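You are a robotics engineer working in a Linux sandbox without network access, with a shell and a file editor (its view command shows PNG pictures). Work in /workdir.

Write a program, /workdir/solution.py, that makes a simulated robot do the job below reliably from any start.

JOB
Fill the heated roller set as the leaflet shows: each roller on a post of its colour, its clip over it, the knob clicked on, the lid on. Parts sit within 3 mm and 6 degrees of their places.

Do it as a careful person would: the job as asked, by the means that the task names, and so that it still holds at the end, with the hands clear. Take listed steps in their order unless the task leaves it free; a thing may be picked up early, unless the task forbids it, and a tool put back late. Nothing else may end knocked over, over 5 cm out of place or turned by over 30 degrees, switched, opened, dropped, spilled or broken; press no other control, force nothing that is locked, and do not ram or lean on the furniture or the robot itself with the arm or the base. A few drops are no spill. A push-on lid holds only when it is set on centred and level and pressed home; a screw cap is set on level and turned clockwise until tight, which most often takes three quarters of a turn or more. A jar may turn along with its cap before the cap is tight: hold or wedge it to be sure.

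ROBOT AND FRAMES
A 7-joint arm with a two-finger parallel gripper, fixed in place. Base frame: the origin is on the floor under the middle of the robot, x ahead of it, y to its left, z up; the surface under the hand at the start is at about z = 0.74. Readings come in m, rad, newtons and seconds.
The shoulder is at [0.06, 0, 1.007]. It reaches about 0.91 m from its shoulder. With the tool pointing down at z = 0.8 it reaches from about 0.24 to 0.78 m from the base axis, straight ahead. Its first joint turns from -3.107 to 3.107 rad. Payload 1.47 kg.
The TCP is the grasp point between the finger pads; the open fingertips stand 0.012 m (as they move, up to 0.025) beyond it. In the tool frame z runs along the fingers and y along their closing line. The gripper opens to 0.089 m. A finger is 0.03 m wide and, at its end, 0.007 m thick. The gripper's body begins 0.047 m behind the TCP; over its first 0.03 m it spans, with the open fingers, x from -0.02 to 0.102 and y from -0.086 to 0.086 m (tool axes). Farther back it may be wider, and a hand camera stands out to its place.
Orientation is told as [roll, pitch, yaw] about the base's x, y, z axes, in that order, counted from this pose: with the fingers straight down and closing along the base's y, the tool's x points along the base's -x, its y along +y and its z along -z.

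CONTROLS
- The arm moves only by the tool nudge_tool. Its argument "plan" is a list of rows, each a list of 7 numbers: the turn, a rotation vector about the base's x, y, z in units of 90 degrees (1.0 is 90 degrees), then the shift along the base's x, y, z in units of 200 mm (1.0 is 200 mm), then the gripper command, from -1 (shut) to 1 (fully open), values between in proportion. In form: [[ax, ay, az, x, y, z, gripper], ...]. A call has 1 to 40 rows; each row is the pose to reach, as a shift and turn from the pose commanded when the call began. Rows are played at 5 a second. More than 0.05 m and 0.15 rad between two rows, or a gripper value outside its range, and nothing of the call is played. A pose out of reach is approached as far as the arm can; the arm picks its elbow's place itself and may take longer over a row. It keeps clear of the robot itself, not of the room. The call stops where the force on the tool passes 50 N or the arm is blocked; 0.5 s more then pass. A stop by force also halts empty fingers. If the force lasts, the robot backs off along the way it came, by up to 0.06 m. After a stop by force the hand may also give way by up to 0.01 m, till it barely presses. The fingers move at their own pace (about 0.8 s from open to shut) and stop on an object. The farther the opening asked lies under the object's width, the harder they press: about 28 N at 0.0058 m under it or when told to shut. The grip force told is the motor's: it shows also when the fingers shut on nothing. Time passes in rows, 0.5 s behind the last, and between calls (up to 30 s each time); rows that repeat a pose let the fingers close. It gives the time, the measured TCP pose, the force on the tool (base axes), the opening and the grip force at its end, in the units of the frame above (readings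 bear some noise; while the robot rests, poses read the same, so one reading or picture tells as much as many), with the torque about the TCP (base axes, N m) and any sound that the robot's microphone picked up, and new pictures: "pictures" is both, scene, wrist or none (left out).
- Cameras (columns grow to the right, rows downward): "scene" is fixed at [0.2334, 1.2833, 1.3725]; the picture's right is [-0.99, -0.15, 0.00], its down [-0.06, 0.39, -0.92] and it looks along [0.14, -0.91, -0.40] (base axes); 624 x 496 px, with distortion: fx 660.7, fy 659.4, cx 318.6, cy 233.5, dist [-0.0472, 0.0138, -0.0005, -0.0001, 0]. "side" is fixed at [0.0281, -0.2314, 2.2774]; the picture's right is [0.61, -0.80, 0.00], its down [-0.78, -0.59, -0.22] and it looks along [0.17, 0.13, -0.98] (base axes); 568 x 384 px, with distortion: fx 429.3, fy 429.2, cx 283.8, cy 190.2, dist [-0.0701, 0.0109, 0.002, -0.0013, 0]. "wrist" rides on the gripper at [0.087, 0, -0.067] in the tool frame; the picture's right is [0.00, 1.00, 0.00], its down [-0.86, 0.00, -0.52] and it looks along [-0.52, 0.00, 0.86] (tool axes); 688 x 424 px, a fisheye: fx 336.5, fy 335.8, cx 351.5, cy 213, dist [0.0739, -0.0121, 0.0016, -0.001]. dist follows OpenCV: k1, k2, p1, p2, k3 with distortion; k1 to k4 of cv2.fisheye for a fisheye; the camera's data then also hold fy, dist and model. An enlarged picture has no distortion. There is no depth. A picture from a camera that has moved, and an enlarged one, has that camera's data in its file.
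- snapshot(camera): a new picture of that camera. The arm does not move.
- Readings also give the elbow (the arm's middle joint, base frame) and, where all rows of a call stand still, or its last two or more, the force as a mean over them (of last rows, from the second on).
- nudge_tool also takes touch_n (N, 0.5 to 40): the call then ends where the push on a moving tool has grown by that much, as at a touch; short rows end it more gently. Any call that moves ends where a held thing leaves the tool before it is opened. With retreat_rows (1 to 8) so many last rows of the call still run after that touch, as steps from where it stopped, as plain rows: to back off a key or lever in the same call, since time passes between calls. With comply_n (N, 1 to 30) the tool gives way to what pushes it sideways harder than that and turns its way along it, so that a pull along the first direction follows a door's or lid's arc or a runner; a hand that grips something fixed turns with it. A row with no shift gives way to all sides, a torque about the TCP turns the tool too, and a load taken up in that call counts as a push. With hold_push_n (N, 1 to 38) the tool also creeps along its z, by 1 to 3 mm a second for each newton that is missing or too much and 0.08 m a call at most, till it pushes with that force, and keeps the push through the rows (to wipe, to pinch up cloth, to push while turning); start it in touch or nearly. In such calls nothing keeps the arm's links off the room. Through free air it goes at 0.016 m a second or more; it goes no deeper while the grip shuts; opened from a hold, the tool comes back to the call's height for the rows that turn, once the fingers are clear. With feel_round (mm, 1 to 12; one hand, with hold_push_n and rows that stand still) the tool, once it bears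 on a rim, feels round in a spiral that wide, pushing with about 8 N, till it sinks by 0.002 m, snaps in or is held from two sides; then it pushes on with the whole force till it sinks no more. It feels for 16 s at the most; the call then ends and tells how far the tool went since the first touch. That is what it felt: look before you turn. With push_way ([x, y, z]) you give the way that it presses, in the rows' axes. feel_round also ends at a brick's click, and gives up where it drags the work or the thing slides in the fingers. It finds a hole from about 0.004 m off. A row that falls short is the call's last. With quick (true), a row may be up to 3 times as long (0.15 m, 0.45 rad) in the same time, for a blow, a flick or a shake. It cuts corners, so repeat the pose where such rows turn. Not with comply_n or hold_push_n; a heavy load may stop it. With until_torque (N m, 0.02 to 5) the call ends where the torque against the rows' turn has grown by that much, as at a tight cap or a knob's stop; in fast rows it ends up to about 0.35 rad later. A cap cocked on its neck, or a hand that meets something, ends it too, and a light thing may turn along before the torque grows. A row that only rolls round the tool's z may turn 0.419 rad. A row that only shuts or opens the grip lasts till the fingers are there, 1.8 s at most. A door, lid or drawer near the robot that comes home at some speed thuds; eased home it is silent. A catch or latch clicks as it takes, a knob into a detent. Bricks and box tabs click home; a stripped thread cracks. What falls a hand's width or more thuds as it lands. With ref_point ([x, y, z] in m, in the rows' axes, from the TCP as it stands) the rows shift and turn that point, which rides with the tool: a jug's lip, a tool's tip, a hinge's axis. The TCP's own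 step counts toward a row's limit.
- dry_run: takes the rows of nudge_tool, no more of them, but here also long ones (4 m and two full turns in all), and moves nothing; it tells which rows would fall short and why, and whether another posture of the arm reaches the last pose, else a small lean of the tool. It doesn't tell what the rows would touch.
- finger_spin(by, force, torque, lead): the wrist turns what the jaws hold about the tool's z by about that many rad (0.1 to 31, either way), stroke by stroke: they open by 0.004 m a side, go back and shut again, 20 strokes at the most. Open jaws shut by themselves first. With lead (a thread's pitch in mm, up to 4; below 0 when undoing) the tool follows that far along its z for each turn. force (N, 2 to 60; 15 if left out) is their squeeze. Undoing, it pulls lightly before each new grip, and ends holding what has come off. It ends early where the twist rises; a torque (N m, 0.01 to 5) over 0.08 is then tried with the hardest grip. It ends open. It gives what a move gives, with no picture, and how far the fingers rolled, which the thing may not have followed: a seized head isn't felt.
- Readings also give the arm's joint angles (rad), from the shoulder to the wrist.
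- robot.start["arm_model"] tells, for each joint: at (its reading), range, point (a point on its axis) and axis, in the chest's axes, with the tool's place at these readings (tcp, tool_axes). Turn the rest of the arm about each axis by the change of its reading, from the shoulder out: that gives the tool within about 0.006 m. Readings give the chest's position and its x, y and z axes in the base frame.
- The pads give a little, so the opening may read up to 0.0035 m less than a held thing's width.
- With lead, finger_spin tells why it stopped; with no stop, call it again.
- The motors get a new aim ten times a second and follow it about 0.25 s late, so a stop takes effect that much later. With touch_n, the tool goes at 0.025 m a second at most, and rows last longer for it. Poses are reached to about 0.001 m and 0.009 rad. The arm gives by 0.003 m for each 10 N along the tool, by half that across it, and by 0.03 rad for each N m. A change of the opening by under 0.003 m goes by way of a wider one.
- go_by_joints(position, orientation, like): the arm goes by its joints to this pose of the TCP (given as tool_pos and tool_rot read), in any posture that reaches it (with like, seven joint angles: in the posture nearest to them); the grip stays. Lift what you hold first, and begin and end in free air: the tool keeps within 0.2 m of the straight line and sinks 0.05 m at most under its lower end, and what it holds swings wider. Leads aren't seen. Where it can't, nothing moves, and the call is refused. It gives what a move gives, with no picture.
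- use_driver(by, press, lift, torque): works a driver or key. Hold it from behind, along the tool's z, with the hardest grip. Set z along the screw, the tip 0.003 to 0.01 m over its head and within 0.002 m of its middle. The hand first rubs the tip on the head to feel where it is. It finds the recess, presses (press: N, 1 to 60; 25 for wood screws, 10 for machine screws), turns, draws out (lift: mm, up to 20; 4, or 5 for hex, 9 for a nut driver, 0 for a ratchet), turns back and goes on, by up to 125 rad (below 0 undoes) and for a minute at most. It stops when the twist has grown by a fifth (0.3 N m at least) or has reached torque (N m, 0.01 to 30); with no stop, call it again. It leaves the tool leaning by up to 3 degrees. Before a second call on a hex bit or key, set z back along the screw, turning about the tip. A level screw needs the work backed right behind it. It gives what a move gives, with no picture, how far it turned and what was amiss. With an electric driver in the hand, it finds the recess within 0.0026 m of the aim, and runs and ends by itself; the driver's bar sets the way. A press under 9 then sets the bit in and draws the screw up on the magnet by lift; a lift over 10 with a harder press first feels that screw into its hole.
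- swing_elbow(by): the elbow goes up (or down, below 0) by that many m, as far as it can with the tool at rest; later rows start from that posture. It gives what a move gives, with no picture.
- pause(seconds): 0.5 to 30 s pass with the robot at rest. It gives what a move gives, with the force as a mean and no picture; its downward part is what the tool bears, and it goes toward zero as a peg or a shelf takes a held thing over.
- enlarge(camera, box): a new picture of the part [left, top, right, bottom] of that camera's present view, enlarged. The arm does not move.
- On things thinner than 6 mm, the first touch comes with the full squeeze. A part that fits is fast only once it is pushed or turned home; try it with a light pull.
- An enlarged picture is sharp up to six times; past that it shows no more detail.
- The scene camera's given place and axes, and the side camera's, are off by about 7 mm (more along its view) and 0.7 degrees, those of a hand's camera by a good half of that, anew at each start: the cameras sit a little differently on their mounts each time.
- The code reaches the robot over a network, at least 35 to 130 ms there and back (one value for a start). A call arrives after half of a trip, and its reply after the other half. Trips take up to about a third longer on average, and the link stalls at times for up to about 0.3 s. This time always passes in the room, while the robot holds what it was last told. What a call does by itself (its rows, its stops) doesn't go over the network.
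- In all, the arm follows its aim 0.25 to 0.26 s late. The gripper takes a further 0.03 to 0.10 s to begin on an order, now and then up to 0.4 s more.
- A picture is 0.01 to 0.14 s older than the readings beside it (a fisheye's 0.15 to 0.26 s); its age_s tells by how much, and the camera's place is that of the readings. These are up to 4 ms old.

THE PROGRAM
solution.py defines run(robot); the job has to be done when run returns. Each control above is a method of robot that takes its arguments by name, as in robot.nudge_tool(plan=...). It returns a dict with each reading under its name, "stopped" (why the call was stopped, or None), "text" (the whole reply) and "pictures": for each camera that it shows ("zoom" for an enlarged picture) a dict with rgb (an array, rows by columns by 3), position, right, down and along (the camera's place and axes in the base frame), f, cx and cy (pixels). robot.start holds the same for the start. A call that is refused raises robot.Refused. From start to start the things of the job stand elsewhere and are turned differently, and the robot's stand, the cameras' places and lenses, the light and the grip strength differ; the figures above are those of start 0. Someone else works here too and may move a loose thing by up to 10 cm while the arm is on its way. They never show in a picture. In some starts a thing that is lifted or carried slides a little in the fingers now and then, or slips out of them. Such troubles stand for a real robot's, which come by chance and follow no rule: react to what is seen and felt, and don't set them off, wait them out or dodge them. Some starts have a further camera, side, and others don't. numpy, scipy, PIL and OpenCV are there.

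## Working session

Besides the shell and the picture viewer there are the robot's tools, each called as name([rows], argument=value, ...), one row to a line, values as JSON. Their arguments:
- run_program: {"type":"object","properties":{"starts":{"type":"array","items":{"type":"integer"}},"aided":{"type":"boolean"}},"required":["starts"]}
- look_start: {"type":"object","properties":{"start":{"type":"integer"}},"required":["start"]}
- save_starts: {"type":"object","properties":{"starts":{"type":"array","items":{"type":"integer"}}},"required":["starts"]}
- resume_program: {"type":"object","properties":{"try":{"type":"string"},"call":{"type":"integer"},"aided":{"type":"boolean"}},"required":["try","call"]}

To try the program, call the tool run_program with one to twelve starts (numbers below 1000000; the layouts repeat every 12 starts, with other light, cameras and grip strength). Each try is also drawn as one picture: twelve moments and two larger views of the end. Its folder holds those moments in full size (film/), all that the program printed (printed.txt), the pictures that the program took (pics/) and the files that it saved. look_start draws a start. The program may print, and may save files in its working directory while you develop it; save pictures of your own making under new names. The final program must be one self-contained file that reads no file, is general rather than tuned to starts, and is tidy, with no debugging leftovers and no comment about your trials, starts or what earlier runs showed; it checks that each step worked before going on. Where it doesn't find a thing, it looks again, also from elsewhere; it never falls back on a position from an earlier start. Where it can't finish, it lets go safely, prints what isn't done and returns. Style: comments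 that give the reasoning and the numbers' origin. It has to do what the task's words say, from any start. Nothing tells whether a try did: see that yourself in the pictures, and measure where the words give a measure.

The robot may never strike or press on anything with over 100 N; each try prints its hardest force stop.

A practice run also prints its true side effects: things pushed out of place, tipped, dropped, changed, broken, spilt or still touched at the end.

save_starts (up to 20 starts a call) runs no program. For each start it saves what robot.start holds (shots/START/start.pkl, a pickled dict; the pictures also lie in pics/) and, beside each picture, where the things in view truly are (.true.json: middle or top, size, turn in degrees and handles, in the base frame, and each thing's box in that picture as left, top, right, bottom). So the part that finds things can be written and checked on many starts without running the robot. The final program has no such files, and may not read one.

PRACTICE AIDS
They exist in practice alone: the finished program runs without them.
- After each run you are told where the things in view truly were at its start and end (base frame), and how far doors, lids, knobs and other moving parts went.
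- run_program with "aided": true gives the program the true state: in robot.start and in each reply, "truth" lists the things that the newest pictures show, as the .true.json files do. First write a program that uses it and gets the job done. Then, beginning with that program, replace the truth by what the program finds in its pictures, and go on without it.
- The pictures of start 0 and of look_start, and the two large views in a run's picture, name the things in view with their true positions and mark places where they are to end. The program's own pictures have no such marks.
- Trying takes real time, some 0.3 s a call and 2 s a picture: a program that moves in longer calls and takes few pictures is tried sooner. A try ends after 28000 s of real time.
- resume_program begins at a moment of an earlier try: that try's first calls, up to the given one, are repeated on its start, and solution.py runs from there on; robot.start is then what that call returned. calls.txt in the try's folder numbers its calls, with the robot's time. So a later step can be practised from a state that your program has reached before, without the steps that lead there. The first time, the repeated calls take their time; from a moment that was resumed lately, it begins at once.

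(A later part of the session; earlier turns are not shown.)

```bash
cd /workdir && ls && wc -l src/* && cat src/a_base.py src/b_shape.py
```

```text
build.sh
cal.pkl
cal0.py
cal_wrist.pkl
cal_zoom.pkl
dev.py
g.py
logs.py
mk.py
mont.py
pics
runs
shots
show.sh
solution.py
src
src_v1
start0
t1.py
t2.py
t3.py
t4.py
t5.py
t6.py
t7.py
t8.py
t9.py
tab0.pkl
tab1.pkl
tab10.pkl
tab11.pkl
tab2.pkl
tab3.pkl
tab4.pkl
tab5.pkl
tab6.pkl
tab7.pkl
tab8.pkl
tab9.pkl
u1.py
u10.py
u11.py
u2.py
u3.py
u4.py
u5.py
u6.py
u7.py
u8.py
u9.py
v
  138 src/a_base.py
  303 src/b_shape.py
  453 src/c_view.py
  221 src/d_world.py
  266 src/e_plan.py
   99 src/f_arm.py
  256 src/g_job.py
   20 src/rec.py
   36 src/x1.py
   30 src/x2.py
   24 src/x3.py
 1846 total
import collections
import functools
import itertools

import cv2
import numpy as np
from scipy import ndimage
from scipy.spatial import cKDTree
from scipy.spatial.transform import Rotation

UP = np.array([0.0, 0.0, 1.0])
TOOL_ZERO = np.diag([-1.0, 1.0, -1.0])  # the tool's axes where tool_rot reads zero


# ---------------------------------------------------------------- geometry

def unit(v):
    v = np.asarray(v, float)
    return v / np.maximum(np.linalg.norm(v, axis=-1, keepdims=True), 1e-12)


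def turn(rotvec):
    return cv2.Rodrigues(np.asarray(rotvec, float))[0]


def rotvec_of(matrix):
    return Rotation.from_matrix(matrix).as_rotvec()


def heading(angle):
    return np.stack([np.cos(angle), np.sin(angle), np.zeros_like(angle, float)], -1)


def angle_between(a, b):
    return float(np.arccos(np.clip(unit(a) @ unit(b), -1, 1)))


def wrap(angle):
    return (angle + np.pi) % (2 * np.pi) - np.pi


def axes_from(z, y):
    """A rotation matrix with this z axis and a y axis as near to y as can be."""
    z = unit(z)
    x = np.cross(y, z)
    if np.linalg.norm(x) < 1e-6:
        x = np.cross(np.roll(z, 1) + [0.3, 0.1, 0.2], z)
    x = unit(x)
    return np.column_stack([x, np.cross(z, x), z])


def lattice(low, high, step):
    return np.stack(np.meshgrid(*[np.arange(a, b + 1e-6, step) for a, b in zip(low, high)], indexing="ij"), -1)


def yaw_of(pose):
    return float(np.arctan2(pose.R[1, 0], pose.R[0, 0]))


class Pose:
    """A rigid placement: axes R (as columns) and origin p."""

    def __init__(self, R=np.eye(3), p=(0, 0, 0)):
        self.R, self.p = np.array(R, float), np.array(p, float)

    def __matmul__(self, other):
        return Pose(self.R @ other.R, self.R @ other.p + self.p)

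    def inverse(self):
        return Pose(self.R.T, -self.R.T @ self.p)

    def out(self, points):
        return np.asarray(points, float) @ self.R.T + self.p

    def into(self, points):
        return (np.asarray(points, float) - self.p) @ self.R

    def shifted(self, by):
        return Pose(self.R, self.p + by)

    def nudged(self, step):
        """Shifted by step[:3] and turned by step[3:], both in its own axes."""
        return self @ Pose(turn(step[3:]), step[:3])


def tool_axes(yaw, lean=0.0):
    """Fingers down, turned by yaw; a positive lean brings the camera's view toward the vertical."""
    return Rotation.from_euler("xyz", [0, lean, yaw]).as_matrix() @ TOOL_ZERO


# ---------------------------------------------------------------- kinematics

class Kinematics:
    """The arm's joint model, used to tell beforehand what it can reach and in which posture."""

    def __init__(self, start):
        model = start["arm_model"]
        self.chest = Pose(np.array(start["chest axes"]).T, start["chest position"])
        self.at = np.array(model["at"])
        self.low, self.high = np.array(model["range"]).T
        self.low[3] = 0.55  # the elbow is straight at 0.4, where the arm can't be steered well
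        self.points, self.axes = np.array(model["point"]), unit(model["axis"])
        self.tool = Pose(np.array(model["tool_axes"]).T, model["tcp"])
        self.shoulder = self.chest.out(self.points[0])

    def forward(self, joints):
        """The tool's pose, and a point on each joint's axis with that axis."""
        R, p = self.chest.R, self.chest.p
        points, axes = np.empty((7, 3)), np.empty((7, 3))
        for i in range(7):
            points[i], axes[i] = R @ self.points[i] + p, R @ self.axes[i]
            R = R @ turn(self.axes[i] * (joints[i] - self.at[i]))
            p = points[i] - R @ self.points[i]
        return Pose(R, p) @ self.tool, points, axes

    def bearing(self, point):
        return np.arctan2(point[1] - self.shoulder[1], point[0] - self.shoulder[0])

    def solve(self, pose, seed=None):
        """Joint angles for a tool pose with the elbow straight up (third joint at zero), or None.
        They keep off the joints' stops, since the arm picks a slightly different posture itself."""
        if np.linalg.norm(pose.out([0, 0, -0.247]) - self.shoulder) > 0.72:  # the links' sum, to the wrist
            return None
        if seed is None:
            bearing = self.bearing(pose.p - 0.2 * pose.R[:, 2])
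            yaw = np.arctan2(pose.R[0, 1], -pose.R[1, 1])
            seed = [bearing, 0.1, 0, 1.6, 0, 1.4, wrap(bearing - yaw)]
        joints, free = np.array(seed, float), [0, 1, 3, 4, 5, 6]
        for _ in range(30):
            tool, points, axes = self.forward(joints)
            error = np.r_[pose.p - tool.p, 0.3 * rotvec_of(pose.R @ tool.R.T)]
            if np.linalg.norm(error) < 3e-4:
                joints[6] = wrap(joints[6])
                return joints if np.all((joints > self.low + 0.15) & (joints < self.high - 0.15)) else None
            J = np.vstack([np.cross(axes, tool.p - points).T, 0.3 * axes.T])[:, free]
            step = J.T @ np.linalg.solve(J @ J.T + 1e-4 * np.eye(6), error)
            joints[free] += step * min(1.0, 0.5 / np.abs(step).max())
        return None


# ---------------------------------------------------------------- shapes

class Edges:
    """A shape's edges. Each run is points along one, the normals of its two faces, and its bevel."""

    def __init__(self, runs):
        self.points, self.face_a, self.face_b = (
            np.concatenate([np.broadcast_to(run[i], run[0].shape) for run in runs]) for i in range(3))
        self.bevel = np.concatenate([np.full(len(run[0]), run[3]) for run in runs])

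    def outline(self, eye):
        """Those points where one face is seen and the other is not, with the outward normal of the
        line of sight there and the edge's direction. A bevelled edge lies a little farther in."""
        sight = self.points - eye
        a, b = (self.face_a * sight).sum(1), (self.face_b * sight).sum(1)
        normal = unit(np.abs(b)[:, None] * self.face_a + np.abs(a)[:, None] * self.face_b)
        inset = self.bevel * np.minimum(np.abs(a), np.abs(b)) / np.hypot(a, b)
        keep = a * b < 0
        return (self.points - inset[:, None] * normal)[keep], normal[keep], np.cross(self.face_a, self.face_b)[keep]


class Shape:
    """A solid centred on its origin. It tells which lines of sight meet it, its outline as seen from
    a point, and how far points are from it; `cloud` holds points on its surface."""

    def fine_outline(self, eye):
        """The outline with the small features that only an enlarged picture shows."""
        return self.outline(eye)


def joined(*outlines):
    return tuple(np.concatenate([np.broadcast_to(o[i], o[0].shape) for o in outlines]) for i in range(3))


class Cylinder(Shape):
    """Its axis is z. Its side is left out for the angle `gap` to either side of -y."""

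    def __init__(self, radius, length, bevel=0.0, gap=0.0):
        self.radius, self.length, self.gap = radius, length, gap
        self.half = np.array([radius, radius, length / 2])
        self.arc = heading(np.linspace(gap, 2 * np.pi - gap, 49)[:-1] + (np.pi - gap) / 48 - np.pi / 2)
        self.levels = np.linspace(-0.46, 0.46, max(int(length / 0.0025), 2))[:, None] * length * UP
        self.rims = [(self.arc * radius + end * length / 2, self.arc, end, bevel) for end in (UP, -UP)]
        self.edges = Edges(self.rims)
        ring = heading(np.linspace(gap, 2 * np.pi - gap, 21) - np.pi / 2) * radius
        heights = np.linspace(-0.5, 0.5, int(length / 0.007) + 2)[:, None, None] * length * UP
        self.cloud = (ring + heights).reshape(-1, 3)

    def crossings(self, eye, rays, *radii):
        """For each radius, where along the rays they enter and leave a cylinder that wide."""
        ex, ey, ez = eye[..., 0], eye[..., 1], eye[..., 2]
        dx, dy, dz = rays[..., 0], rays[..., 1], rays[..., 2] + 1e-9
        flat = dx * dx + dy * dy + 1e-10
        nearest, miss = -(ex * dx + ey * dy) / flat, (ex * dy - ey * dx) ** 2 / flat
        middle, span = -ez / dz, self.length / 2 / np.abs(dz)
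        for radius in radii:
            chord = np.sqrt(np.maximum(radius ** 2 - miss, 0) / flat)
            yield [np.clip(t, middle - span, middle + span) for t in (nearest - chord, nearest + chord)]

    def hits(self, eye, rays):
        (enter, leave), = self.crossings(eye, rays, self.radius)
        return enter < leave

    def outline(self, eye):
        pieces = [self.edges.outline(eye)]
        away = np.hypot(eye[0], eye[1])
        for side in (1, -1) if away > self.radius else ():
            out = heading(np.arctan2(eye[1], eye[0]) + side * np.arccos(self.radius / away))
            pieces.append((out * self.side_radius(self.levels[:, 2:]) + self.levels, out, UP))
        return joined(*pieces)

    def side_radius(self, z):
        return self.radius

    def distance(self, points):
        return box_distance(np.stack([np.hypot(points[..., 0], points[..., 1]), points[..., 2]], -1), self.half[1:])


class Spool(Cylinder):
    """A roller. Between its two 4 mm rims the ribbed body is 0.8 mm slimmer all round; the mouth of
    its steel bore is 1 mm wider than half the roller."""

    def side_radius(self, z):
        return self.radius - 0.0008 * (np.abs(z) < self.length / 2 - 0.004)

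    def fine_outline(self, eye):
        mouth = self.arc * (self.radius / 2 + 0.0005) + np.sign(eye[2]) * self.half * UP
        facing = abs(eye[2]) - self.half[2] > 0.25 * np.linalg.norm(eye)
        return joined(self.outline(eye), *[(mouth, -self.arc, np.cross(UP, self.arc))] * bool(facing))


class Shell(Cylinder):
    """A clip: a 2 mm wall, open over 100 degrees toward -y, with four slots of 3 by 33.6 mm."""

    SLOTS = heading(np.radians([15, 65, 115, 165]))
    SLOT_HALF = (0.0015, 0.0168)

    def __init__(self, inner, length):
        super().__init__(inner + 0.002, length, gap=np.radians(50))
        self.inner = inner
        walls = ((self.radius, 1), (inner, -1))
        runs = self.rims + [(self.arc * inner + end * length / 2, -self.arc, end, 0.001) for end in (UP, -UP)]
        for side, (radius, face) in itertools.product((1, -1), walls):
            out = heading(side * self.gap - np.pi / 2)
            runs.append((out * radius + self.levels, face * out, side * np.cross(out, UP), 0.0))
        self.edges = Edges(runs)
        runs, (wide, long) = [], self.SLOT_HALF
        for out, side, (radius, face) in itertools.product(self.SLOTS, (1, -1), walls):
            aside = side * np.cross(UP, out)
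            runs += [(out * radius + wide * aside + 0.58 * self.levels[::3], face * out, -aside, 0.0),
                     (out * radius + side * long * UP + np.outer([-0.4, 0, 0.4], wide * aside), face * out, -side * UP, 0.0)]
        self.slot_edges = Edges(runs)

    def in_gap(self, x, y):
        return np.abs(x) <= -y * float(np.tan(self.gap))

    def hits(self, eye, rays):
        """The slots count as solid here."""
        def solid(t):
            return ~self.in_gap(eye[..., 0] + t * rays[..., 0], eye[..., 1] + t * rays[..., 1])

        (enter, leave), (near_end, far_start) = self.crossings(eye, rays, self.radius, self.inner)
        return (((enter < near_end) & (solid(enter) | solid(near_end)))
                | ((far_start < leave) & (solid(far_start) | solid(leave))))

    def outline(self, eye):
        points, normal, along = super().outline(eye)
        keep = ~self.hits(eye, points + 0.001 * normal - eye)
        return points[keep], normal[keep], along[keep]

    def fine_outline(self, eye):
        points, normal, along = self.slot_edges.outline(eye)
        through = points + 0.001 * normal
        path = through + np.arange(-0.06, 0.06, 0.0005)[:, None, None] * unit(through - eye)
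        x, y, z = np.moveaxis(path, 2, 0)
        radius = np.hypot(x, y)
        in_slot = (radius ** 2 - (path @ self.SLOTS.T).max(2) ** 2 < self.SLOT_HALF[0] ** 2) & (np.abs(z) < self.SLOT_HALF[1])
        in_wall = (radius > self.inner) & (radius < self.radius) & (np.abs(z) < self.half[2])
        keep = ~(in_wall & ~in_slot & ~self.in_gap(x, y)).any(0)
        return joined(self.outline(eye), (points[keep], normal[keep], along[keep]))


class Block(Shape):
    """A box with rounded upright corners."""

    def __init__(self, size, corner=0.0, bevel=0.0, spacing=0.005):
        self.half = half = np.array(size) / 2
        self.length = size[2]
        axes, edges, faces = np.eye(3), [], []
        for i in range(3):
            j, k = (i + 1) % 3, (i + 2) % 3
            extent = half[i] - (bevel if i == 2 else corner)
            line = np.linspace(-extent, extent, int(extent / 0.0015) + 2)[:, None] * axes[i]
            for a in (axes[j], -axes[j]):
                for b in (axes[k], -axes[k]):
                    edges.append((line + (a + b) * half, a, b, 0.586 * corner if i == 2 else bevel))
            ticks = [np.linspace(-h, h, 2 if n == i else int(2 * h / spacing) + 2) for n, h in enumerate(half)]
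            faces.append(np.stack(np.meshgrid(*ticks), -1).reshape(-1, 3))
        self.edges, self.cloud = Edges(edges), np.concatenate(faces)
        core = np.clip(self.cloud[:, :2], corner - half[:2], half[:2] - corner)
        beyond = self.cloud[:, :2] - core
        self.cloud[:, :2] = core + unit(beyond) * np.minimum(np.linalg.norm(beyond, axis=1), corner)[:, None]

    def hits(self, eye, rays):
        rays = rays + 1e-9
        middle, span = -eye / rays, self.half.astype(rays.dtype) / np.abs(rays)
        return (middle - span).max(-1) < (middle + span).min(-1)

    def outline(self, eye):
        return self.edges.outline(eye)

    def distance(self, points):
        return box_distance(points, self.half)


class Hood(Block):
    """A clear box, open below. Through its top shows the lower edge of the walls that face away."""

    def __init__(self, size, wall):
        super().__init__(size, corner=2 * wall, bevel=wall / 2)
        inside = Block(np.array(size) - [2 * wall, 2 * wall, 0], corner=4 * wall).edges
        low = (inside.face_a + inside.face_b)[:, 2] < 0
        self.rim, self.outward = inside.points[low], (inside.face_a + inside.face_b + UP)[low]

    def outline(self, eye):
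        away = ((self.rim - eye) * self.outward).sum(1) > 0.02
        rim = self.rim[away], -self.outward[away], np.cross(UP, self.outward[away])
        return joined(super().outline(eye), rim)


def box_distance(points, half):
    d = np.abs(points) - half
    return np.linalg.norm(np.maximum(d, 0), axis=-1) + np.minimum(d.max(-1), 0)


class Thing:
    """A shape of some colour at some place."""

    def __init__(self, kind, colour, shape, pose):
        self.kind, self.colour, self.shape, self.pose = kind, colour, shape, pose
        self.match = 0.0
        self.relief = None

    def __str__(self):
        return self.kind if self.colour == "dark" else f"{self.colour} {self.kind}"

    def at(self, pose):
        return Thing(self.kind, self.colour, self.shape, pose)

    def hits(self, eye, rays):
        return self.shape.hits(self.pose.into(eye), rays @ self.pose.R)

    def distance(self, points):
        return self.shape.distance(self.pose.into(points))

    def cloud(self):
        return self.pose.out(self.shape.cloud)

    def whole(self):
        """The lid is known by its handle; its clear box hangs under that."""
        return [self, LID_BOX.at(self.pose @ LID_BOX.pose)] if self.kind == "lid" else [self]

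    def like(self, other):
        return self.shape is other.shape

    def tilt(self):
        return angle_between(self.pose.R[:, 2], UP)


# The set's measures (m), taken from calibrated close-ups and from the gripper's opening on the parts.
TABLE = 0.74
BOARD = 0.008  # the thickness of the boards that some parts stand on
COLOURS = ("purple", "teal", "pink")  # large, medium, small: the leaflet's order
ROLLER_RADIUS = dict(purple=0.018, teal=0.015, pink=0.012)
SHAPES = {("knob", "dark"): Cylinder(0.015, 0.0175, bevel=0.0006),
          ("lid", "dark"): Block((0.07, 0.015, 0.025), corner=0.005, bevel=0.0006)}  # known by its handle
for _colour, _radius in ROLLER_RADIUS.items():
    SHAPES["roller", _colour] = Spool(_radius, 0.062, bevel=0.0008)
    SHAPES["clip", _colour] = Shell(_radius + 0.0008, 0.056)
LID_BOX = Thing("lid box", "clear", Hood((0.184, 0.150, 0.078), 0.002), Pose(p=(0, 0, -0.052)))
LEAFLET = Block((0.44, 0.315, 0.01), spacing=0.02)  # an A3 card, and 0.01 to each side for doubt

# The heater's frame: origin at the foot of the middle post, x along the rows, y away from the panel.
DECK_HEIGHT = 0.048
ROW_Y = dict(purple=0.051, teal=0.0, pink=-0.045)
COLUMN_X = (-0.06, 0.0, 0.06)
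POST_RADIUS = dict(purple=0.008, teal=0.006, pink=0.0045)
POST_LENGTH = 0.054
PANEL_Z = -0.008
SHAFT = Thing("shaft", "steel", Cylinder(0.003, 0.01), Pose(p=(0.055, -0.097, PANEL_Z + 0.005)))
DECK = Thing("deck", "slate", Block((0.176, 0.142, -PANEL_Z), 0.004, 0.0006), Pose(p=(0, 0.006, PANEL_Z / 2)))
BODY = Thing("body", "white", Block((0.204, 0.214, 0.04), 0.018), Pose(p=(0, -0.017, PANEL_Z - 0.02)))
POSTS, DISCS, SEATS = [], [], []  # SEATS: each part as it is to sit, in the leaflet's order
for _colour in COLOURS:
    for _kind in ("roller", "clip"):
        _shape = SHAPES[_kind, _colour]
        SEATS += [Thing(_kind, _colour, _shape, Pose(p=(x, ROW_Y[_colour], _shape.half[2]))) for x in COLUMN_X]
    for _x in COLUMN_X:
        POSTS.append(Thing("post", "steel", Cylinder(POST_RADIUS[_colour], POST_LENGTH),
                           Pose(p=(_x, ROW_Y[_colour], POST_LENGTH / 2))))
        DISCS.append(Thing("disc", _colour, Cylinder(ROLLER_RADIUS[_colour] - 0.002, 0.0002),
                           Pose(p=(_x, ROW_Y[_colour], 0.0002))))
SEATS.append(Thing("knob", "dark", SHAPES["knob", "dark"],
                   Pose(p=(*SHAFT.pose.p[:2], PANEL_Z + SHAPES["knob", "dark"].half[2]))))
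SEATS.append(Thing("lid", "dark", SHAPES["lid", "dark"],
                   Pose(p=(*DECK.pose.p[:2], PANEL_Z + LID_BOX.shape.half[2] - LID_BOX.pose.p[2]))))


OPEN = 0.089
FINGER_BOXES = 10  # so many of the hand's boxes, the first ones, are its fingers


def hand_boxes(opening):
    """Centres and half sizes of boxes round the hand (tool frame), read off side views of it. The
    fingers swing on links, so they stand farther out the more they are shut."""
    tip, y = fingertip(opening), opening / 2
    elbow_y = np.interp(opening, [0.011, 0.049, 0.089], [0.058, 0.074, 0.087])
    elbow_z = np.interp(opening, [0.011, 0.049, 0.089], [-0.040, -0.046, -0.060])
    middle_y = (y + 0.017 + elbow_y) / 2
    sided = [(-0.016, 0.016, y, y + 0.007, tip - 0.040, tip),  # pad
             (-0.008, 0.008, y, y + 0.014, tip - 0.040, tip - 0.007),  # its backing
             (-0.015, 0.015, y, y + 0.018, tip - 0.075, tip - 0.039),  # knuckle
             (-0.008, 0.008, y, middle_y, -0.09, tip - 0.048),  # links
             (-0.008, 0.008, y, elbow_y, -0.09, elbow_z + 0.006)]
    spans = sided + [(a, b, -d, -c, e, f) for a, b, c, d, e, f in sided]
    spans += [(-0.028, 0.028, -0.053, 0.053, -0.085, -0.047),  # body
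              (-0.038, 0.038, -0.053, 0.053, -0.150, -0.085),
              (-0.057, -0.03, -0.015, 0.015, -0.123, -0.080),  # box on its back
              (0.075, 0.113, -0.016, 0.016, -0.102, -0.064),  # camera
              (0.03, 0.085, -0.008, 0.008, -0.135, -0.090),  # its stalk
              (-0.046, 0.046, -0.055, 0.055, -0.290, -0.150)]  # wrist
    spans = np.array(spans).reshape(-1, 3, 2)
    return spans.mean(2), np.diff(spans, axis=2)[..., 0] / 2


def fingertip(opening):
    return float(np.interp(opening, [0.0, 0.025, 0.037, 0.049, 0.07, 0.089],
                           [0.0235, 0.025, 0.0246, 0.0235, 0.019, 0.012]))


CORNERS = np.array([[x, y, z] for x in (-1, 1) for y in (-1, 1) for z in (-1, 1)], float)
```

```bash
cd /workdir && cat src/c_view.py
```

```text
# ---------------------------------------------------------------- pictures

def sample(image, pixels):
    """Bilinear values of a one-channel image at (..., 2) pixels."""
    h, w = image.shape
    x, y = np.clip(pixels[..., 0], 0, w - 1.001), np.clip(pixels[..., 1], 0, h - 1.001)
    i, j = y.astype(int), x.astype(int)
    a, b = y - i, x - j
    return ((1 - a) * ((1 - b) * image[i, j] + b * image[i, j + 1])
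            + a * ((1 - b) * image[i + 1, j] + b * image[i + 1, j + 1]))


def disc(radius):
    return cv2.getStructuringElement(cv2.MORPH_ELLIPSE, (2 * radius + 1, 2 * radius + 1))


def camera_pose(picture):
    u, _, vt = np.linalg.svd(np.column_stack([picture[k] for k in ("right", "down", "along")]))
    return Pose(u @ vt, picture["position"])


class Camera:
    """What is known of the hand's camera: its told mount, the error of that, and its colour cast."""

    def __init__(self, picture, tool):
        self.mount = tool.inverse() @ camera_pose(picture)
        self.error = Pose()
        self.gain = np.ones(3, np.float32)

    def balance(self, views, heater):
        """Scales the colour channels till the heater's white panel is grey."""
        panel = heater.out(lattice([-0.08, -0.112, PANEL_Z], [0.08, -0.08, PANEL_Z], 0.004).reshape(-1, 3))
        colours = []
        for view in views:
            pixels = view.project(panel)
            columns, rows = pixels[view.shows(pixels)].astype(int).T
            colours.append(view.map("smooth")[rows, columns] / self.gain + 1)
            view.forget()
        colours = np.concatenate(colours)
        self.gain = np.median(colours[:, 1:2] / colours, axis=0).astype(np.float32)


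class View:
    """One picture of the hand's camera, plain (fisheye) or enlarged (pinhole)."""

    def __init__(self, picture, camera, opening):
        self.rgb = np.ascontiguousarray(picture["rgb"])
        self.height, self.width = self.rgb.shape[:2]
        self.camera, self.opening = camera, opening
        self.given = camera_pose(picture)
        self.tool = self.given @ camera.mount.inverse()
        self.focal = np.array([picture["f"], picture.get("fy", picture["f"])])
        self.centre = np.array([picture["cx"], picture["cy"]]) - 0.5  # told from the first pixel's corner
        self.dist = np.array(picture["dist"], float) if picture.get("model") == "fisheye" else None
        self._maps = {}

    @property
    def pose(self):
        return self.given @ self.camera.error

    def _bend(self, angle):
        a2, k = angle * angle, self.dist
        return angle * (1 + a2 * (k[0] + a2 * (k[1] + a2 * (k[2] + a2 * k[3]))))

    def project(self, points):
        local = self.pose.into(points)
        xy, z = local[..., :2], local[..., 2:]
        if self.dist is None:
            return xy / np.maximum(z, 1e-3) * self.focal + self.centre
        r = np.maximum(np.linalg.norm(xy, axis=-1, keepdims=True), 1e-9)
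        return xy / r * self._bend(np.minimum(np.arctan2(r, z), 1.5)) * self.focal + self.centre

    def rays(self, pixels):
        xy = (np.asarray(pixels, float) - self.centre) / self.focal
        r = np.maximum(np.linalg.norm(xy, axis=-1, keepdims=True), 1e-9)
        angles = np.linspace(0, 1.5, 300)
        angle = np.arctan(r) if self.dist is None else np.interp(r, self._bend(angles), angles)
        return np.concatenate([xy / r * np.sin(angle), np.cos(angle)], -1) @ self.pose.R.T

    def pixel_size(self, point):
        return np.linalg.norm(point - self.pose.p) / self.focal[0]

    def largest_span(self, length):
        """How many pixels a length can take up on things that stand on the table."""
        return length * self.focal[0] / max(self.pose.p[2] - TABLE - 0.1, 0.08)

    def shows(self, pixels, past_fingers=True):
        inside = ((pixels >= 3) & (pixels <= [self.width - 4, self.height - 4])).all(-1)
        return inside & (sample(self.map("clear"), pixels) > 0.99) if past_fingers else inside

    def map(self, name, colour=None):
        if (name, colour) not in self._maps:
            make = getattr(self, "_" + name)
            self._maps[name, colour] = make(colour) if colour else make()
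        return self._maps[name, colour]

    def forget(self):
        self._maps = {}

    def covered_by(self, clouds):
        """1 inside the outline of any of these convex clouds of points."""
        cover = np.zeros((self.height, self.width), np.uint8)
        for cloud in clouds:
            cv2.fillConvexPoly(cover, cv2.convexHull(np.clip(self.project(cloud), -2e4, 2e4).astype(np.int32)), 1)
        return cover

    def _clear(self):
        """Zero where the fingers, or the fisheye's black corners, hide the room."""
        cube = lattice([-1, -1, -1], [1, 1, 1], 1).reshape(-1, 3)
        fingers = list(zip(*hand_boxes(self.opening)))[:FINGER_BOXES]
        clear = 1 - self.covered_by([self.tool.out(centre + cube * (half + 0.001)) for centre, half in fingers])
        if self.dist is not None:
            rows, columns = np.ogrid[:self.height, :self.width]
            clear[np.hypot(columns - self.centre[0], rows - self.centre[1]) > 1.13 * self.focal[0]] = 0
        return clear

    def _smooth(self):
        return cv2.GaussianBlur(self.rgb.astype(np.float32), (0, 0), 0.8) * self.camera.gain

    def _grey(self):
        return self.map("smooth").mean(2)

    def _tint(self, colour):
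        """High on things of this colour and linear in the light, so its steepest fall marks their
        outline. Table, wood, greys and shadows all lie on one line from yellow to blue; the weights
        measure the way across that line, teal to one side, pink and purple to the other."""
        if colour == "clear":  # the lid lays a bluish veil over what is behind it
            return np.log(self.map("smooth") + 12) @ np.array([-200, 0, 200], np.float32)
        if colour not in COLOURS:
            return -self.map("smooth")[..., 0]
        across = self.map("smooth") @ np.array([0.86, -1.37, 0.51], np.float32)
        return -across if colour == "teal" else across

    def _mask(self, colour):
        """1 where this colour is, at about half the saturation of its palest part."""
        red, green, blue = np.moveaxis(self.map("smooth"), 2, 0)
        grey = self.map("grey")
        if colour not in COLOURS:
            plain = np.abs(self.map("tint", "pink")) < 0.13 * (grey + 12)
            if colour == "slate":
                return (plain & (red < 0.62 * np.percentile(red[::4, ::4], 80))).astype(np.uint8)
            # Knob and handle are darker than all round them. Unlike a shadow, their sheen is bluish.
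            around = ndimage.grey_closing(red, int(self.largest_span(0.045)))
            return (plain & (red < around * np.where(blue > red, 0.74, 0.52))).astype(np.uint8)
        strong = self.map("tint", colour) > 0.13 * (grey + 12)
        if colour == "teal":
            return (strong & (blue > 0.8 * green)).astype(np.uint8)
        bluish = blue - green > 0.9 * (red - green)
        return (strong & (bluish if colour == "purple" else ~bluish & (blue > 0.93 * green))).astype(np.uint8)

    def _filled(self, colour):
        """The mask with bores and slots filled in."""
        mask = self.map("mask", colour).copy()
        contours, tree = cv2.findContours(mask, cv2.RETR_CCOMP, cv2.CHAIN_APPROX_SIMPLE)
        largest = self.largest_span(0.02) ** 2
        holes = [c for c, t in zip(contours, tree[0] if contours else ()) if t[3] >= 0 and cv2.contourArea(c) < largest]
        return cv2.drawContours(mask, holes, -1, 1, -1)

    def _known(self, colour):
        """1 where a thing of this colour would show: not behind the fingers or other coloured parts."""
        others = sum(self.map("mask", c) for c in COLOURS if c != colour)
        others = cv2.dilate(cv2.morphologyEx(others, cv2.MORPH_OPEN, np.ones((3, 3))), np.ones((3, 3)))
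        return self.map("clear") * (others == 0)


# ---------------------------------------------------------------- fitting shapes to pictures

def find_outline(thing, view, reach, others=()):
    """Looks across the thing's expected outline, up to `reach` (m) to each side, for its edge.
    Gives the outline points that found one, the normals of the planes of sight through those edges,
    and how many points were looked for."""
    eye = view.pose.p
    outline = thing.shape.fine_outline if view.pixel_size(thing.pose.p) < 0.0004 else thing.shape.outline
    points, normal, along = outline(thing.pose.into(eye))
    points, normal, along = thing.pose.out(points), normal @ thing.pose.R.T, along @ thing.pose.R.T
    pixels = view.project(points)
    keep = view.shows(pixels)
    sight = unit(thing.pose.p - eye)
    for other in others:
        apart = other.pose.p - eye
        if np.linalg.norm(apart - sight * (apart @ sight)) > 0.05 + np.linalg.norm(thing.shape.half):
            continue
        if other.colour == thing.colour and np.linalg.norm(other.pose.p - thing.pose.p) < 0.01:
            continue  # the thing itself
        hides = (np.linalg.norm(points - eye, axis=1) > np.linalg.norm(apart) - 0.01) | (other.colour == thing.colour)
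        for offset in (-0.0015, 0.0015):
            keep &= ~(hides & other.hits(eye, points + offset * normal - eye))
    points, normal, along, pixels = points[keep], normal[keep], along[keep], pixels[keep]
    if not len(points):
        return points, normal, 0
    tangent = unit(view.project(points + 1e-4 * along) - pixels)
    across = tangent[:, ::-1] * [1, -1]
    across *= np.sign(((view.project(points + 1e-4 * normal) - pixels) * across).sum(1))[:, None]

    span = max(reach / view.pixel_size(thing.pose.p), 2.0)
    step = max(0.5, span / 16)
    offsets = np.arange(-np.ceil(span / step) - 6, np.ceil(span / step) + 7) * step
    lines = pixels[:, None] + offsets[:, None] * across[:, None]
    fall = -ndimage.gaussian_filter1d(sample(view.map("tint", thing.colour), lines), 1.0, axis=1, order=1)
    leaves = np.ones_like(fall[:, 12:])
    if thing.colour != "clear":
        mask = sample(view.map("mask", thing.colour), lines)
        leaves = np.maximum(mask[:, :-12], mask[:, 3:-9]) - np.minimum(mask[:, 12:], mask[:, 9:-3])
    merit = fall[:, 6:-6] * (0.15 + np.maximum(leaves, 0)) * np.exp(-0.7 * (offsets[6:-6] / span) ** 2)
    best, rows = merit.argmax(1), np.arange(len(points))
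    near = best[:, None] + 6 + np.arange(-4, 5)
    peak = fall[rows, best + 6]
    weights = np.maximum(fall[rows[:, None], near] - 0.5 * peak[:, None], 0) + 1e-9
    edge = pixels + ((weights * offsets[near]).sum(1) / weights.sum(1))[:, None] * across
    found = (leaves[rows, best] > 0.5) & (peak > 0.7 * step)
    plane = unit(np.cross(view.rays(edge), along))
    plane *= np.sign((plane * normal).sum(1))[:, None]
    return points[found], plane[found], len(points)


def edge_weights(errors, view, point, reach):
    """Edges are good to about half a pixel, the camera's place to 0.15 mm; far ones count less."""
    noise = np.hypot(0.5 * view.pixel_size(point), 0.00015)
    return 1 / (noise ** 2 * (1 + (errors / max(noise, reach / 5)) ** 2) ** 2)


FREE = np.array([0.01, 0.01, 0.01, 0.3, 0.3, 0.3])
LEVEL = np.array([0.01, 0.01, 0.01, 1e-6, 1e-6, 0.3])
ON_TABLE = np.array([0.003, 0.003, 1e-6, 1e-6, 1e-6, 0.03])


def refine(pose, pieces, views, reaches, slack=FREE, others=()):
    """Moves a pose till the outlines of its pieces (things in its frame) lie on the pictures' edges.
    `slack` is how far it may be expected to shift and turn along each of its own axes. Also gives
    the share of the outline that has an edge on it."""
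    first, support = pose, 0.0
    for reach in reaches:
        found, sought = [], 0
        for view in views:
            for piece in pieces:
                points, planes, count = find_outline(piece.at(pose @ piece.pose), view, reach, others)
                found.append((view, pose.into(points), planes))
                sought += count
        for _ in range(3):
            gone = first.inverse() @ pose
            A, b = np.diag(slack ** -2.0), -np.r_[gone.p, rotvec_of(gone.R)] / slack ** 2
            close = 0
            for view, local, planes in found:
                errors = ((pose.out(local) - view.pose.p) * planes).sum(1)
                normals = planes @ pose.R
                J = np.hstack([normals, np.cross(local, normals)])
                weighted = J.T * edge_weights(errors, view, pose.p, reach) / 8  # neighbours err alike
                A, b = A + weighted @ J, b - weighted @ errors
                close += (np.abs(errors) < 0.0006 + 0.7 * view.pixel_size(pose.p)).sum()
            pose = pose.nudged(np.linalg.solve(A, b))
        support = close / max(sought, 30)
    return pose, support


class Evidence:
    """Lines of sight round a place, each marked as showing a colour or not."""

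    def __init__(self, views, colour, place, radius, explained=(), count=22, held=False):
        self.eyes, self.rays, self.marks = [], [], []
        ticks = np.linspace(-1, 1, count)
        disc = np.stack(np.meshgrid(ticks, ticks, 0), -1).reshape(-1, 3)
        disc = disc[np.linalg.norm(disc, axis=1) <= 1] * radius
        for view in views:
            eye = view.pose.p
            points = place + disc @ axes_from(place - eye, [0.3, 0.8, 0.1]).T
            pixels, rays = view.project(points), unit(points - eye)
            known = view.shows(pixels)
            if not held:
                known &= sample(view.map("known", colour), pixels) > 0.5
            for thing in explained:
                if thing.colour == colour and np.linalg.norm(thing.pose.p - place) < 0.25:
                    known &= ~thing.hits(eye, rays)
                if thing.kind in ("body", "lid"):
                    nearer = points - np.array([0.02, 0.035, 0.05, 0.08, 0.12])[:, None, None] * rays
                    known &= (thing.whole()[-1].distance(nearer) > 0).all(0)
            if known.mean() > 0.2:
                self.eyes.append(eye)
                self.rays.append(rays[known].astype(np.float32))
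                self.marks.append(sample(view.map("filled", colour), pixels[known]).astype(np.float32))

    def count(self, shape, R, p):
        """For each pose: how many marked and unmarked lines of sight the shape covers."""
        marked, covered = np.zeros(len(p)), np.zeros(len(p))
        for eye, rays, marks in zip(self.eyes, self.rays, self.marks):
            hit = shape.hits(((eye - p)[:, None] @ R).astype(np.float32), rays @ R.astype(np.float32))
            marked += hit @ marks
            covered += hit.sum(1)
        return marked, covered - marked

    def climb(self, shape, R, p, spread, rng, rounds=6):
        """From many poses, breeds the one whose silhouette covers the marks best. `spread` is the
        first round's scatter: shift and turn about the base's axes, and spin about the shape's own."""
        for i in range(rounds + 1):
            marked, unmarked = self.count(shape, R, p)
            best = np.argsort(unmarked - marked)[:6]
            if i == rounds:
                return Pose(R[best[0]], p[best[0]])
            steps = rng.normal(size=(72, 7)) * spread * 0.72 ** i
            steps[:6] = 0
            parents = np.tile(best, 12)
            p = p[parents] + steps[:, :3]
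            R = (Rotation.from_rotvec(steps[:, 3:6]).as_matrix() @ R[parents]
                 @ Rotation.from_rotvec(steps[:, 6:] * UP).as_matrix())


def upright(pose):
    return Pose(axes_from(UP, pose.R[:, 1]), pose.p)


def top_up(pose):
    """Rollers and clips are alike at both ends: call the higher one the top."""
    return pose if pose.R[2, 2] >= 0 else Pose(pose.R * [-1, 1, -1], pose.p)


def coverage(thing, views, others):
    """How many lines of sight through the thing show its colour, and how many don't."""
    evidence = Evidence(views, thing.colour, thing.pose.p, np.linalg.norm(thing.shape.half), others)
    return np.ravel(evidence.count(thing.shape, thing.pose.R[None], thing.pose.p[None]))


def settle(thing, views, others, reaches=(0.004, 0.002, 0.0015)):
    """Refines a thing's pose and rates it from 0 to 1: its outline must lie on edges, and its
    inside must have its colour."""
    pieces = thing.at(Pose()).whole()
    pose, support = refine(thing.pose, pieces, views, (0.008,) * (thing.kind == "lid") + reaches, FREE, others)
    pose = top_up(pose)
    if thing.kind != "lid" and angle_between(pose.R[:, 2], UP) < 0.09:
        pose, support = refine(upright(pose), pieces, views, reaches[-1:], LEVEL, others)
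    fitted = thing.at(pose)
    marked, unmarked = coverage(fitted, views, others)
    fitted.match = support * (marked / max(marked + unmarked, 20)) ** 2
    return fitted


def recognise(views, colour, kinds, place, others, rng):
    """The best of all ways that one of these kinds of part could stand, lie or lean near a place."""
    evidence = Evidence(views, colour, place, 0.03 if kinds == ("knob",) else 0.052, others)
    guesses = []
    for kind in kinds:
        shape = SHAPES[kind, colour]
        for tilt, wobble in [(0.0, 0.0)] if kind == "lid" else [(0.0, 0.0), (0.7, 0.25), (np.pi / 2, 0.06)]:
            angles = rng.uniform(-np.pi, np.pi, (160, 3))
            angles[:, 1] = tilt
            R = Rotation.from_euler("ZYZ", angles).as_matrix()
            p = place + rng.normal(size=(160, 3)) * 0.006
            spread = np.array([0.004, 0.004, 0.004, wobble, wobble, 0.2, 0.5 * (kind == "clip")])
            pose = evidence.climb(shape, R, p, spread, rng)
            (marked,), (unmarked,) = evidence.count(shape, pose.R[None], pose.p[None])
            guesses.append((marked - unmarked, Thing(kind, colour, shape, pose)))
    top = max(gain for gain, _ in guesses)
    return max((settle(thing, views, others) for gain, thing in guesses if gain >= top - 0.25 * abs(top)),
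               key=lambda thing: thing.match)


def best_views(views, place, count=5):
    """The views that show a place, nearest first."""
    showing = [v for v in views if v.shows(v.project(place + 0.012 * CORNERS)).mean() > 0.7]
    return sorted(showing, key=lambda v: np.linalg.norm(v.pose.p - place))[:count]


def occupied(views, colours, grid, known):
    """For each colour, the grid points where nearly all the views that could tell show it. A view
    can't tell behind a known thing of that colour, nor, for low points, behind the heater."""
    votes, voters = np.zeros((2, len(colours), len(grid)), np.uint8)
    for view in views:
        pixels = np.round(view.project(grid)).astype(int)
        inside = np.flatnonzero(view.shows(pixels, past_fingers=False))
        columns, rows = pixels[inside].T
        screened = view.covered_by([t.cloud() for t in known if t.kind == "body"])[rows, columns]
        screened &= grid[inside, 2] < TABLE + 0.04
        for i, colour in enumerate(colours):
            taken = cv2.dilate(view.covered_by([t.cloud() for t in known if t.colour == colour]), disc(2))
            solid = cv2.erode(cv2.dilate(view.map("filled", colour), disc(4)), disc(3))[rows, columns]
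            tells = (view.map("known", colour) > taken)[rows, columns] & (solid >= screened)
            voters[i, inside] += tells
            votes[i, inside] += tells * solid
    return {c: grid[(votes[i] >= 2) & (votes[i] >= 0.74 * voters[i])] for i, c in enumerate(colours)}


def explain(views, colour, kinds, points, known, rng):
    """Accounts for a cloud of occupied points by parts, the bulkiest lump first."""
    found = []
    for thing in known:
        points = points[thing.distance(points) > 0.008]
    for _ in range(16):
        if not len(points):
            break
        bulk = cKDTree(points).query_ball_point(points, 0.02, return_length=True)
        if bulk.max() < 8:
            break
        apart = np.linalg.norm(points - points[bulk.argmax()], axis=1)
        place = points[apart < 0.035].mean(0)
        thing = recognise(best_views(views, place), colour, kinds, place, known + found, rng)
        keep = apart > 0.02
        if thing.match > 0.3 and all(other.distance(thing.cloud()).min() > -0.008 for other in known + found):
            found.append(thing)
            keep = (apart > 0.01) & (thing.distance(points) > 0.008)
        points = points[keep]
    return found


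GRIP_SLACK = np.array([0.006, 0.001, 0.006, 0.004, 0.1, 0.1])  # the pads fix y, and the turn about x


def locate_in_hand(held, view, others, rng):
    """Where a held thing (tool frame) really is. It may have slid along the pads, swivelled between
    them or rolled."""
    def fit(guess):
        slack = GRIP_SLACK * dict(knob=0.2, lid=[1, 1, 1, 1, 1, 0.2]).get(held.kind, 1)  # little of the knob shows
        reaches = (0.01,) * (held.kind == "lid") + (0.004, 0.002, 0.001, 0.001)
        pose, support = refine(view.tool, guess.whole(), [view], reaches, slack, others)
        fitted = held.at(view.tool.inverse() @ pose @ guess.pose)
        fitted.match = support
        return fitted

    def slipped(x, z, swivel, roll):
        return Pose().nudged([x, 0, z, 0, swivel, 0]) @ held.pose.nudged([0, 0, 0, 0, 0, roll])

    near = fit(held)
    if near.match > 0.8 or held.kind == "knob":
        return near
    if held.kind == "lid":
        slips = [(x, 0, swivel, 0) for x in (-0.012, 0, 0.012) for swivel in (-0.3, -0.15, 0, 0.15, 0.3)]
    else:
        evidence = Evidence([view], held.colour, view.tool.out(held.pose.p), 0.06, others, count=36, held=True)
        spread, slips = np.array([0.008, 0.008, 0.3, 0.3 * (held.kind == "clip")]), np.zeros((1, 4))
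        for scale in (1.0, 0.5, 0.25, 0.12):
            slips = slips[rng.integers(len(slips), size=300)] + rng.normal(size=(300, 4)) * spread * scale
            poses = [view.tool @ slipped(*slip) for slip in slips]
            marked, unmarked = evidence.count(held.shape, np.array([p.R for p in poses]), np.array([p.p for p in poses]))
            slips = slips[np.argsort(unmarked - marked)[:6]]
    far = max((fit(held.at(slipped(*slip))) for slip in slips), key=lambda thing: thing.match)
    return far if far.match > near.match + 0.1 else near


def clip_turn(clip, view):
    """How far a clip on its roller is turned from its pose, or None if there is none. Seen from
    straight above, its rim is a ring round the roller, broken at the gap."""
    angles = np.radians(np.arange(-180, 180, 0.5))
    centres = lattice([-0.0025, -0.0025, 0], [0.0025, 0.0025, 0], 0.00025).reshape(-1, 1, 3) + clip.shape.half * UP
    inside, outside = (
        sample(view.map("mask", clip.colour), view.project(clip.pose.out(centres + radius * heading(angles - np.pi / 2))))
        for radius in (clip.shape.radius - 0.0005, clip.shape.radius + 0.0007))
    in_gap = np.abs(wrap(angles - angles[::4, None])) < clip.shape.gap
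    merit = inside @ np.where(in_gap, -1.0, 1.0).T - outside.sum(1, keepdims=True)
    full = (~in_gap[0]).sum()
    print("   ring", round(merit.max() / full, 2), np.round(centres[merit.max(1).argmax(), 0, :2] * 1e3, 1))  #D
    if merit.max() < 0.6 * full:
        return None
    weights = np.maximum(merit - merit.max() + 0.03 * full, 0).sum(0)
    return float(np.angle(weights @ np.exp(1j * angles[::4])))
```

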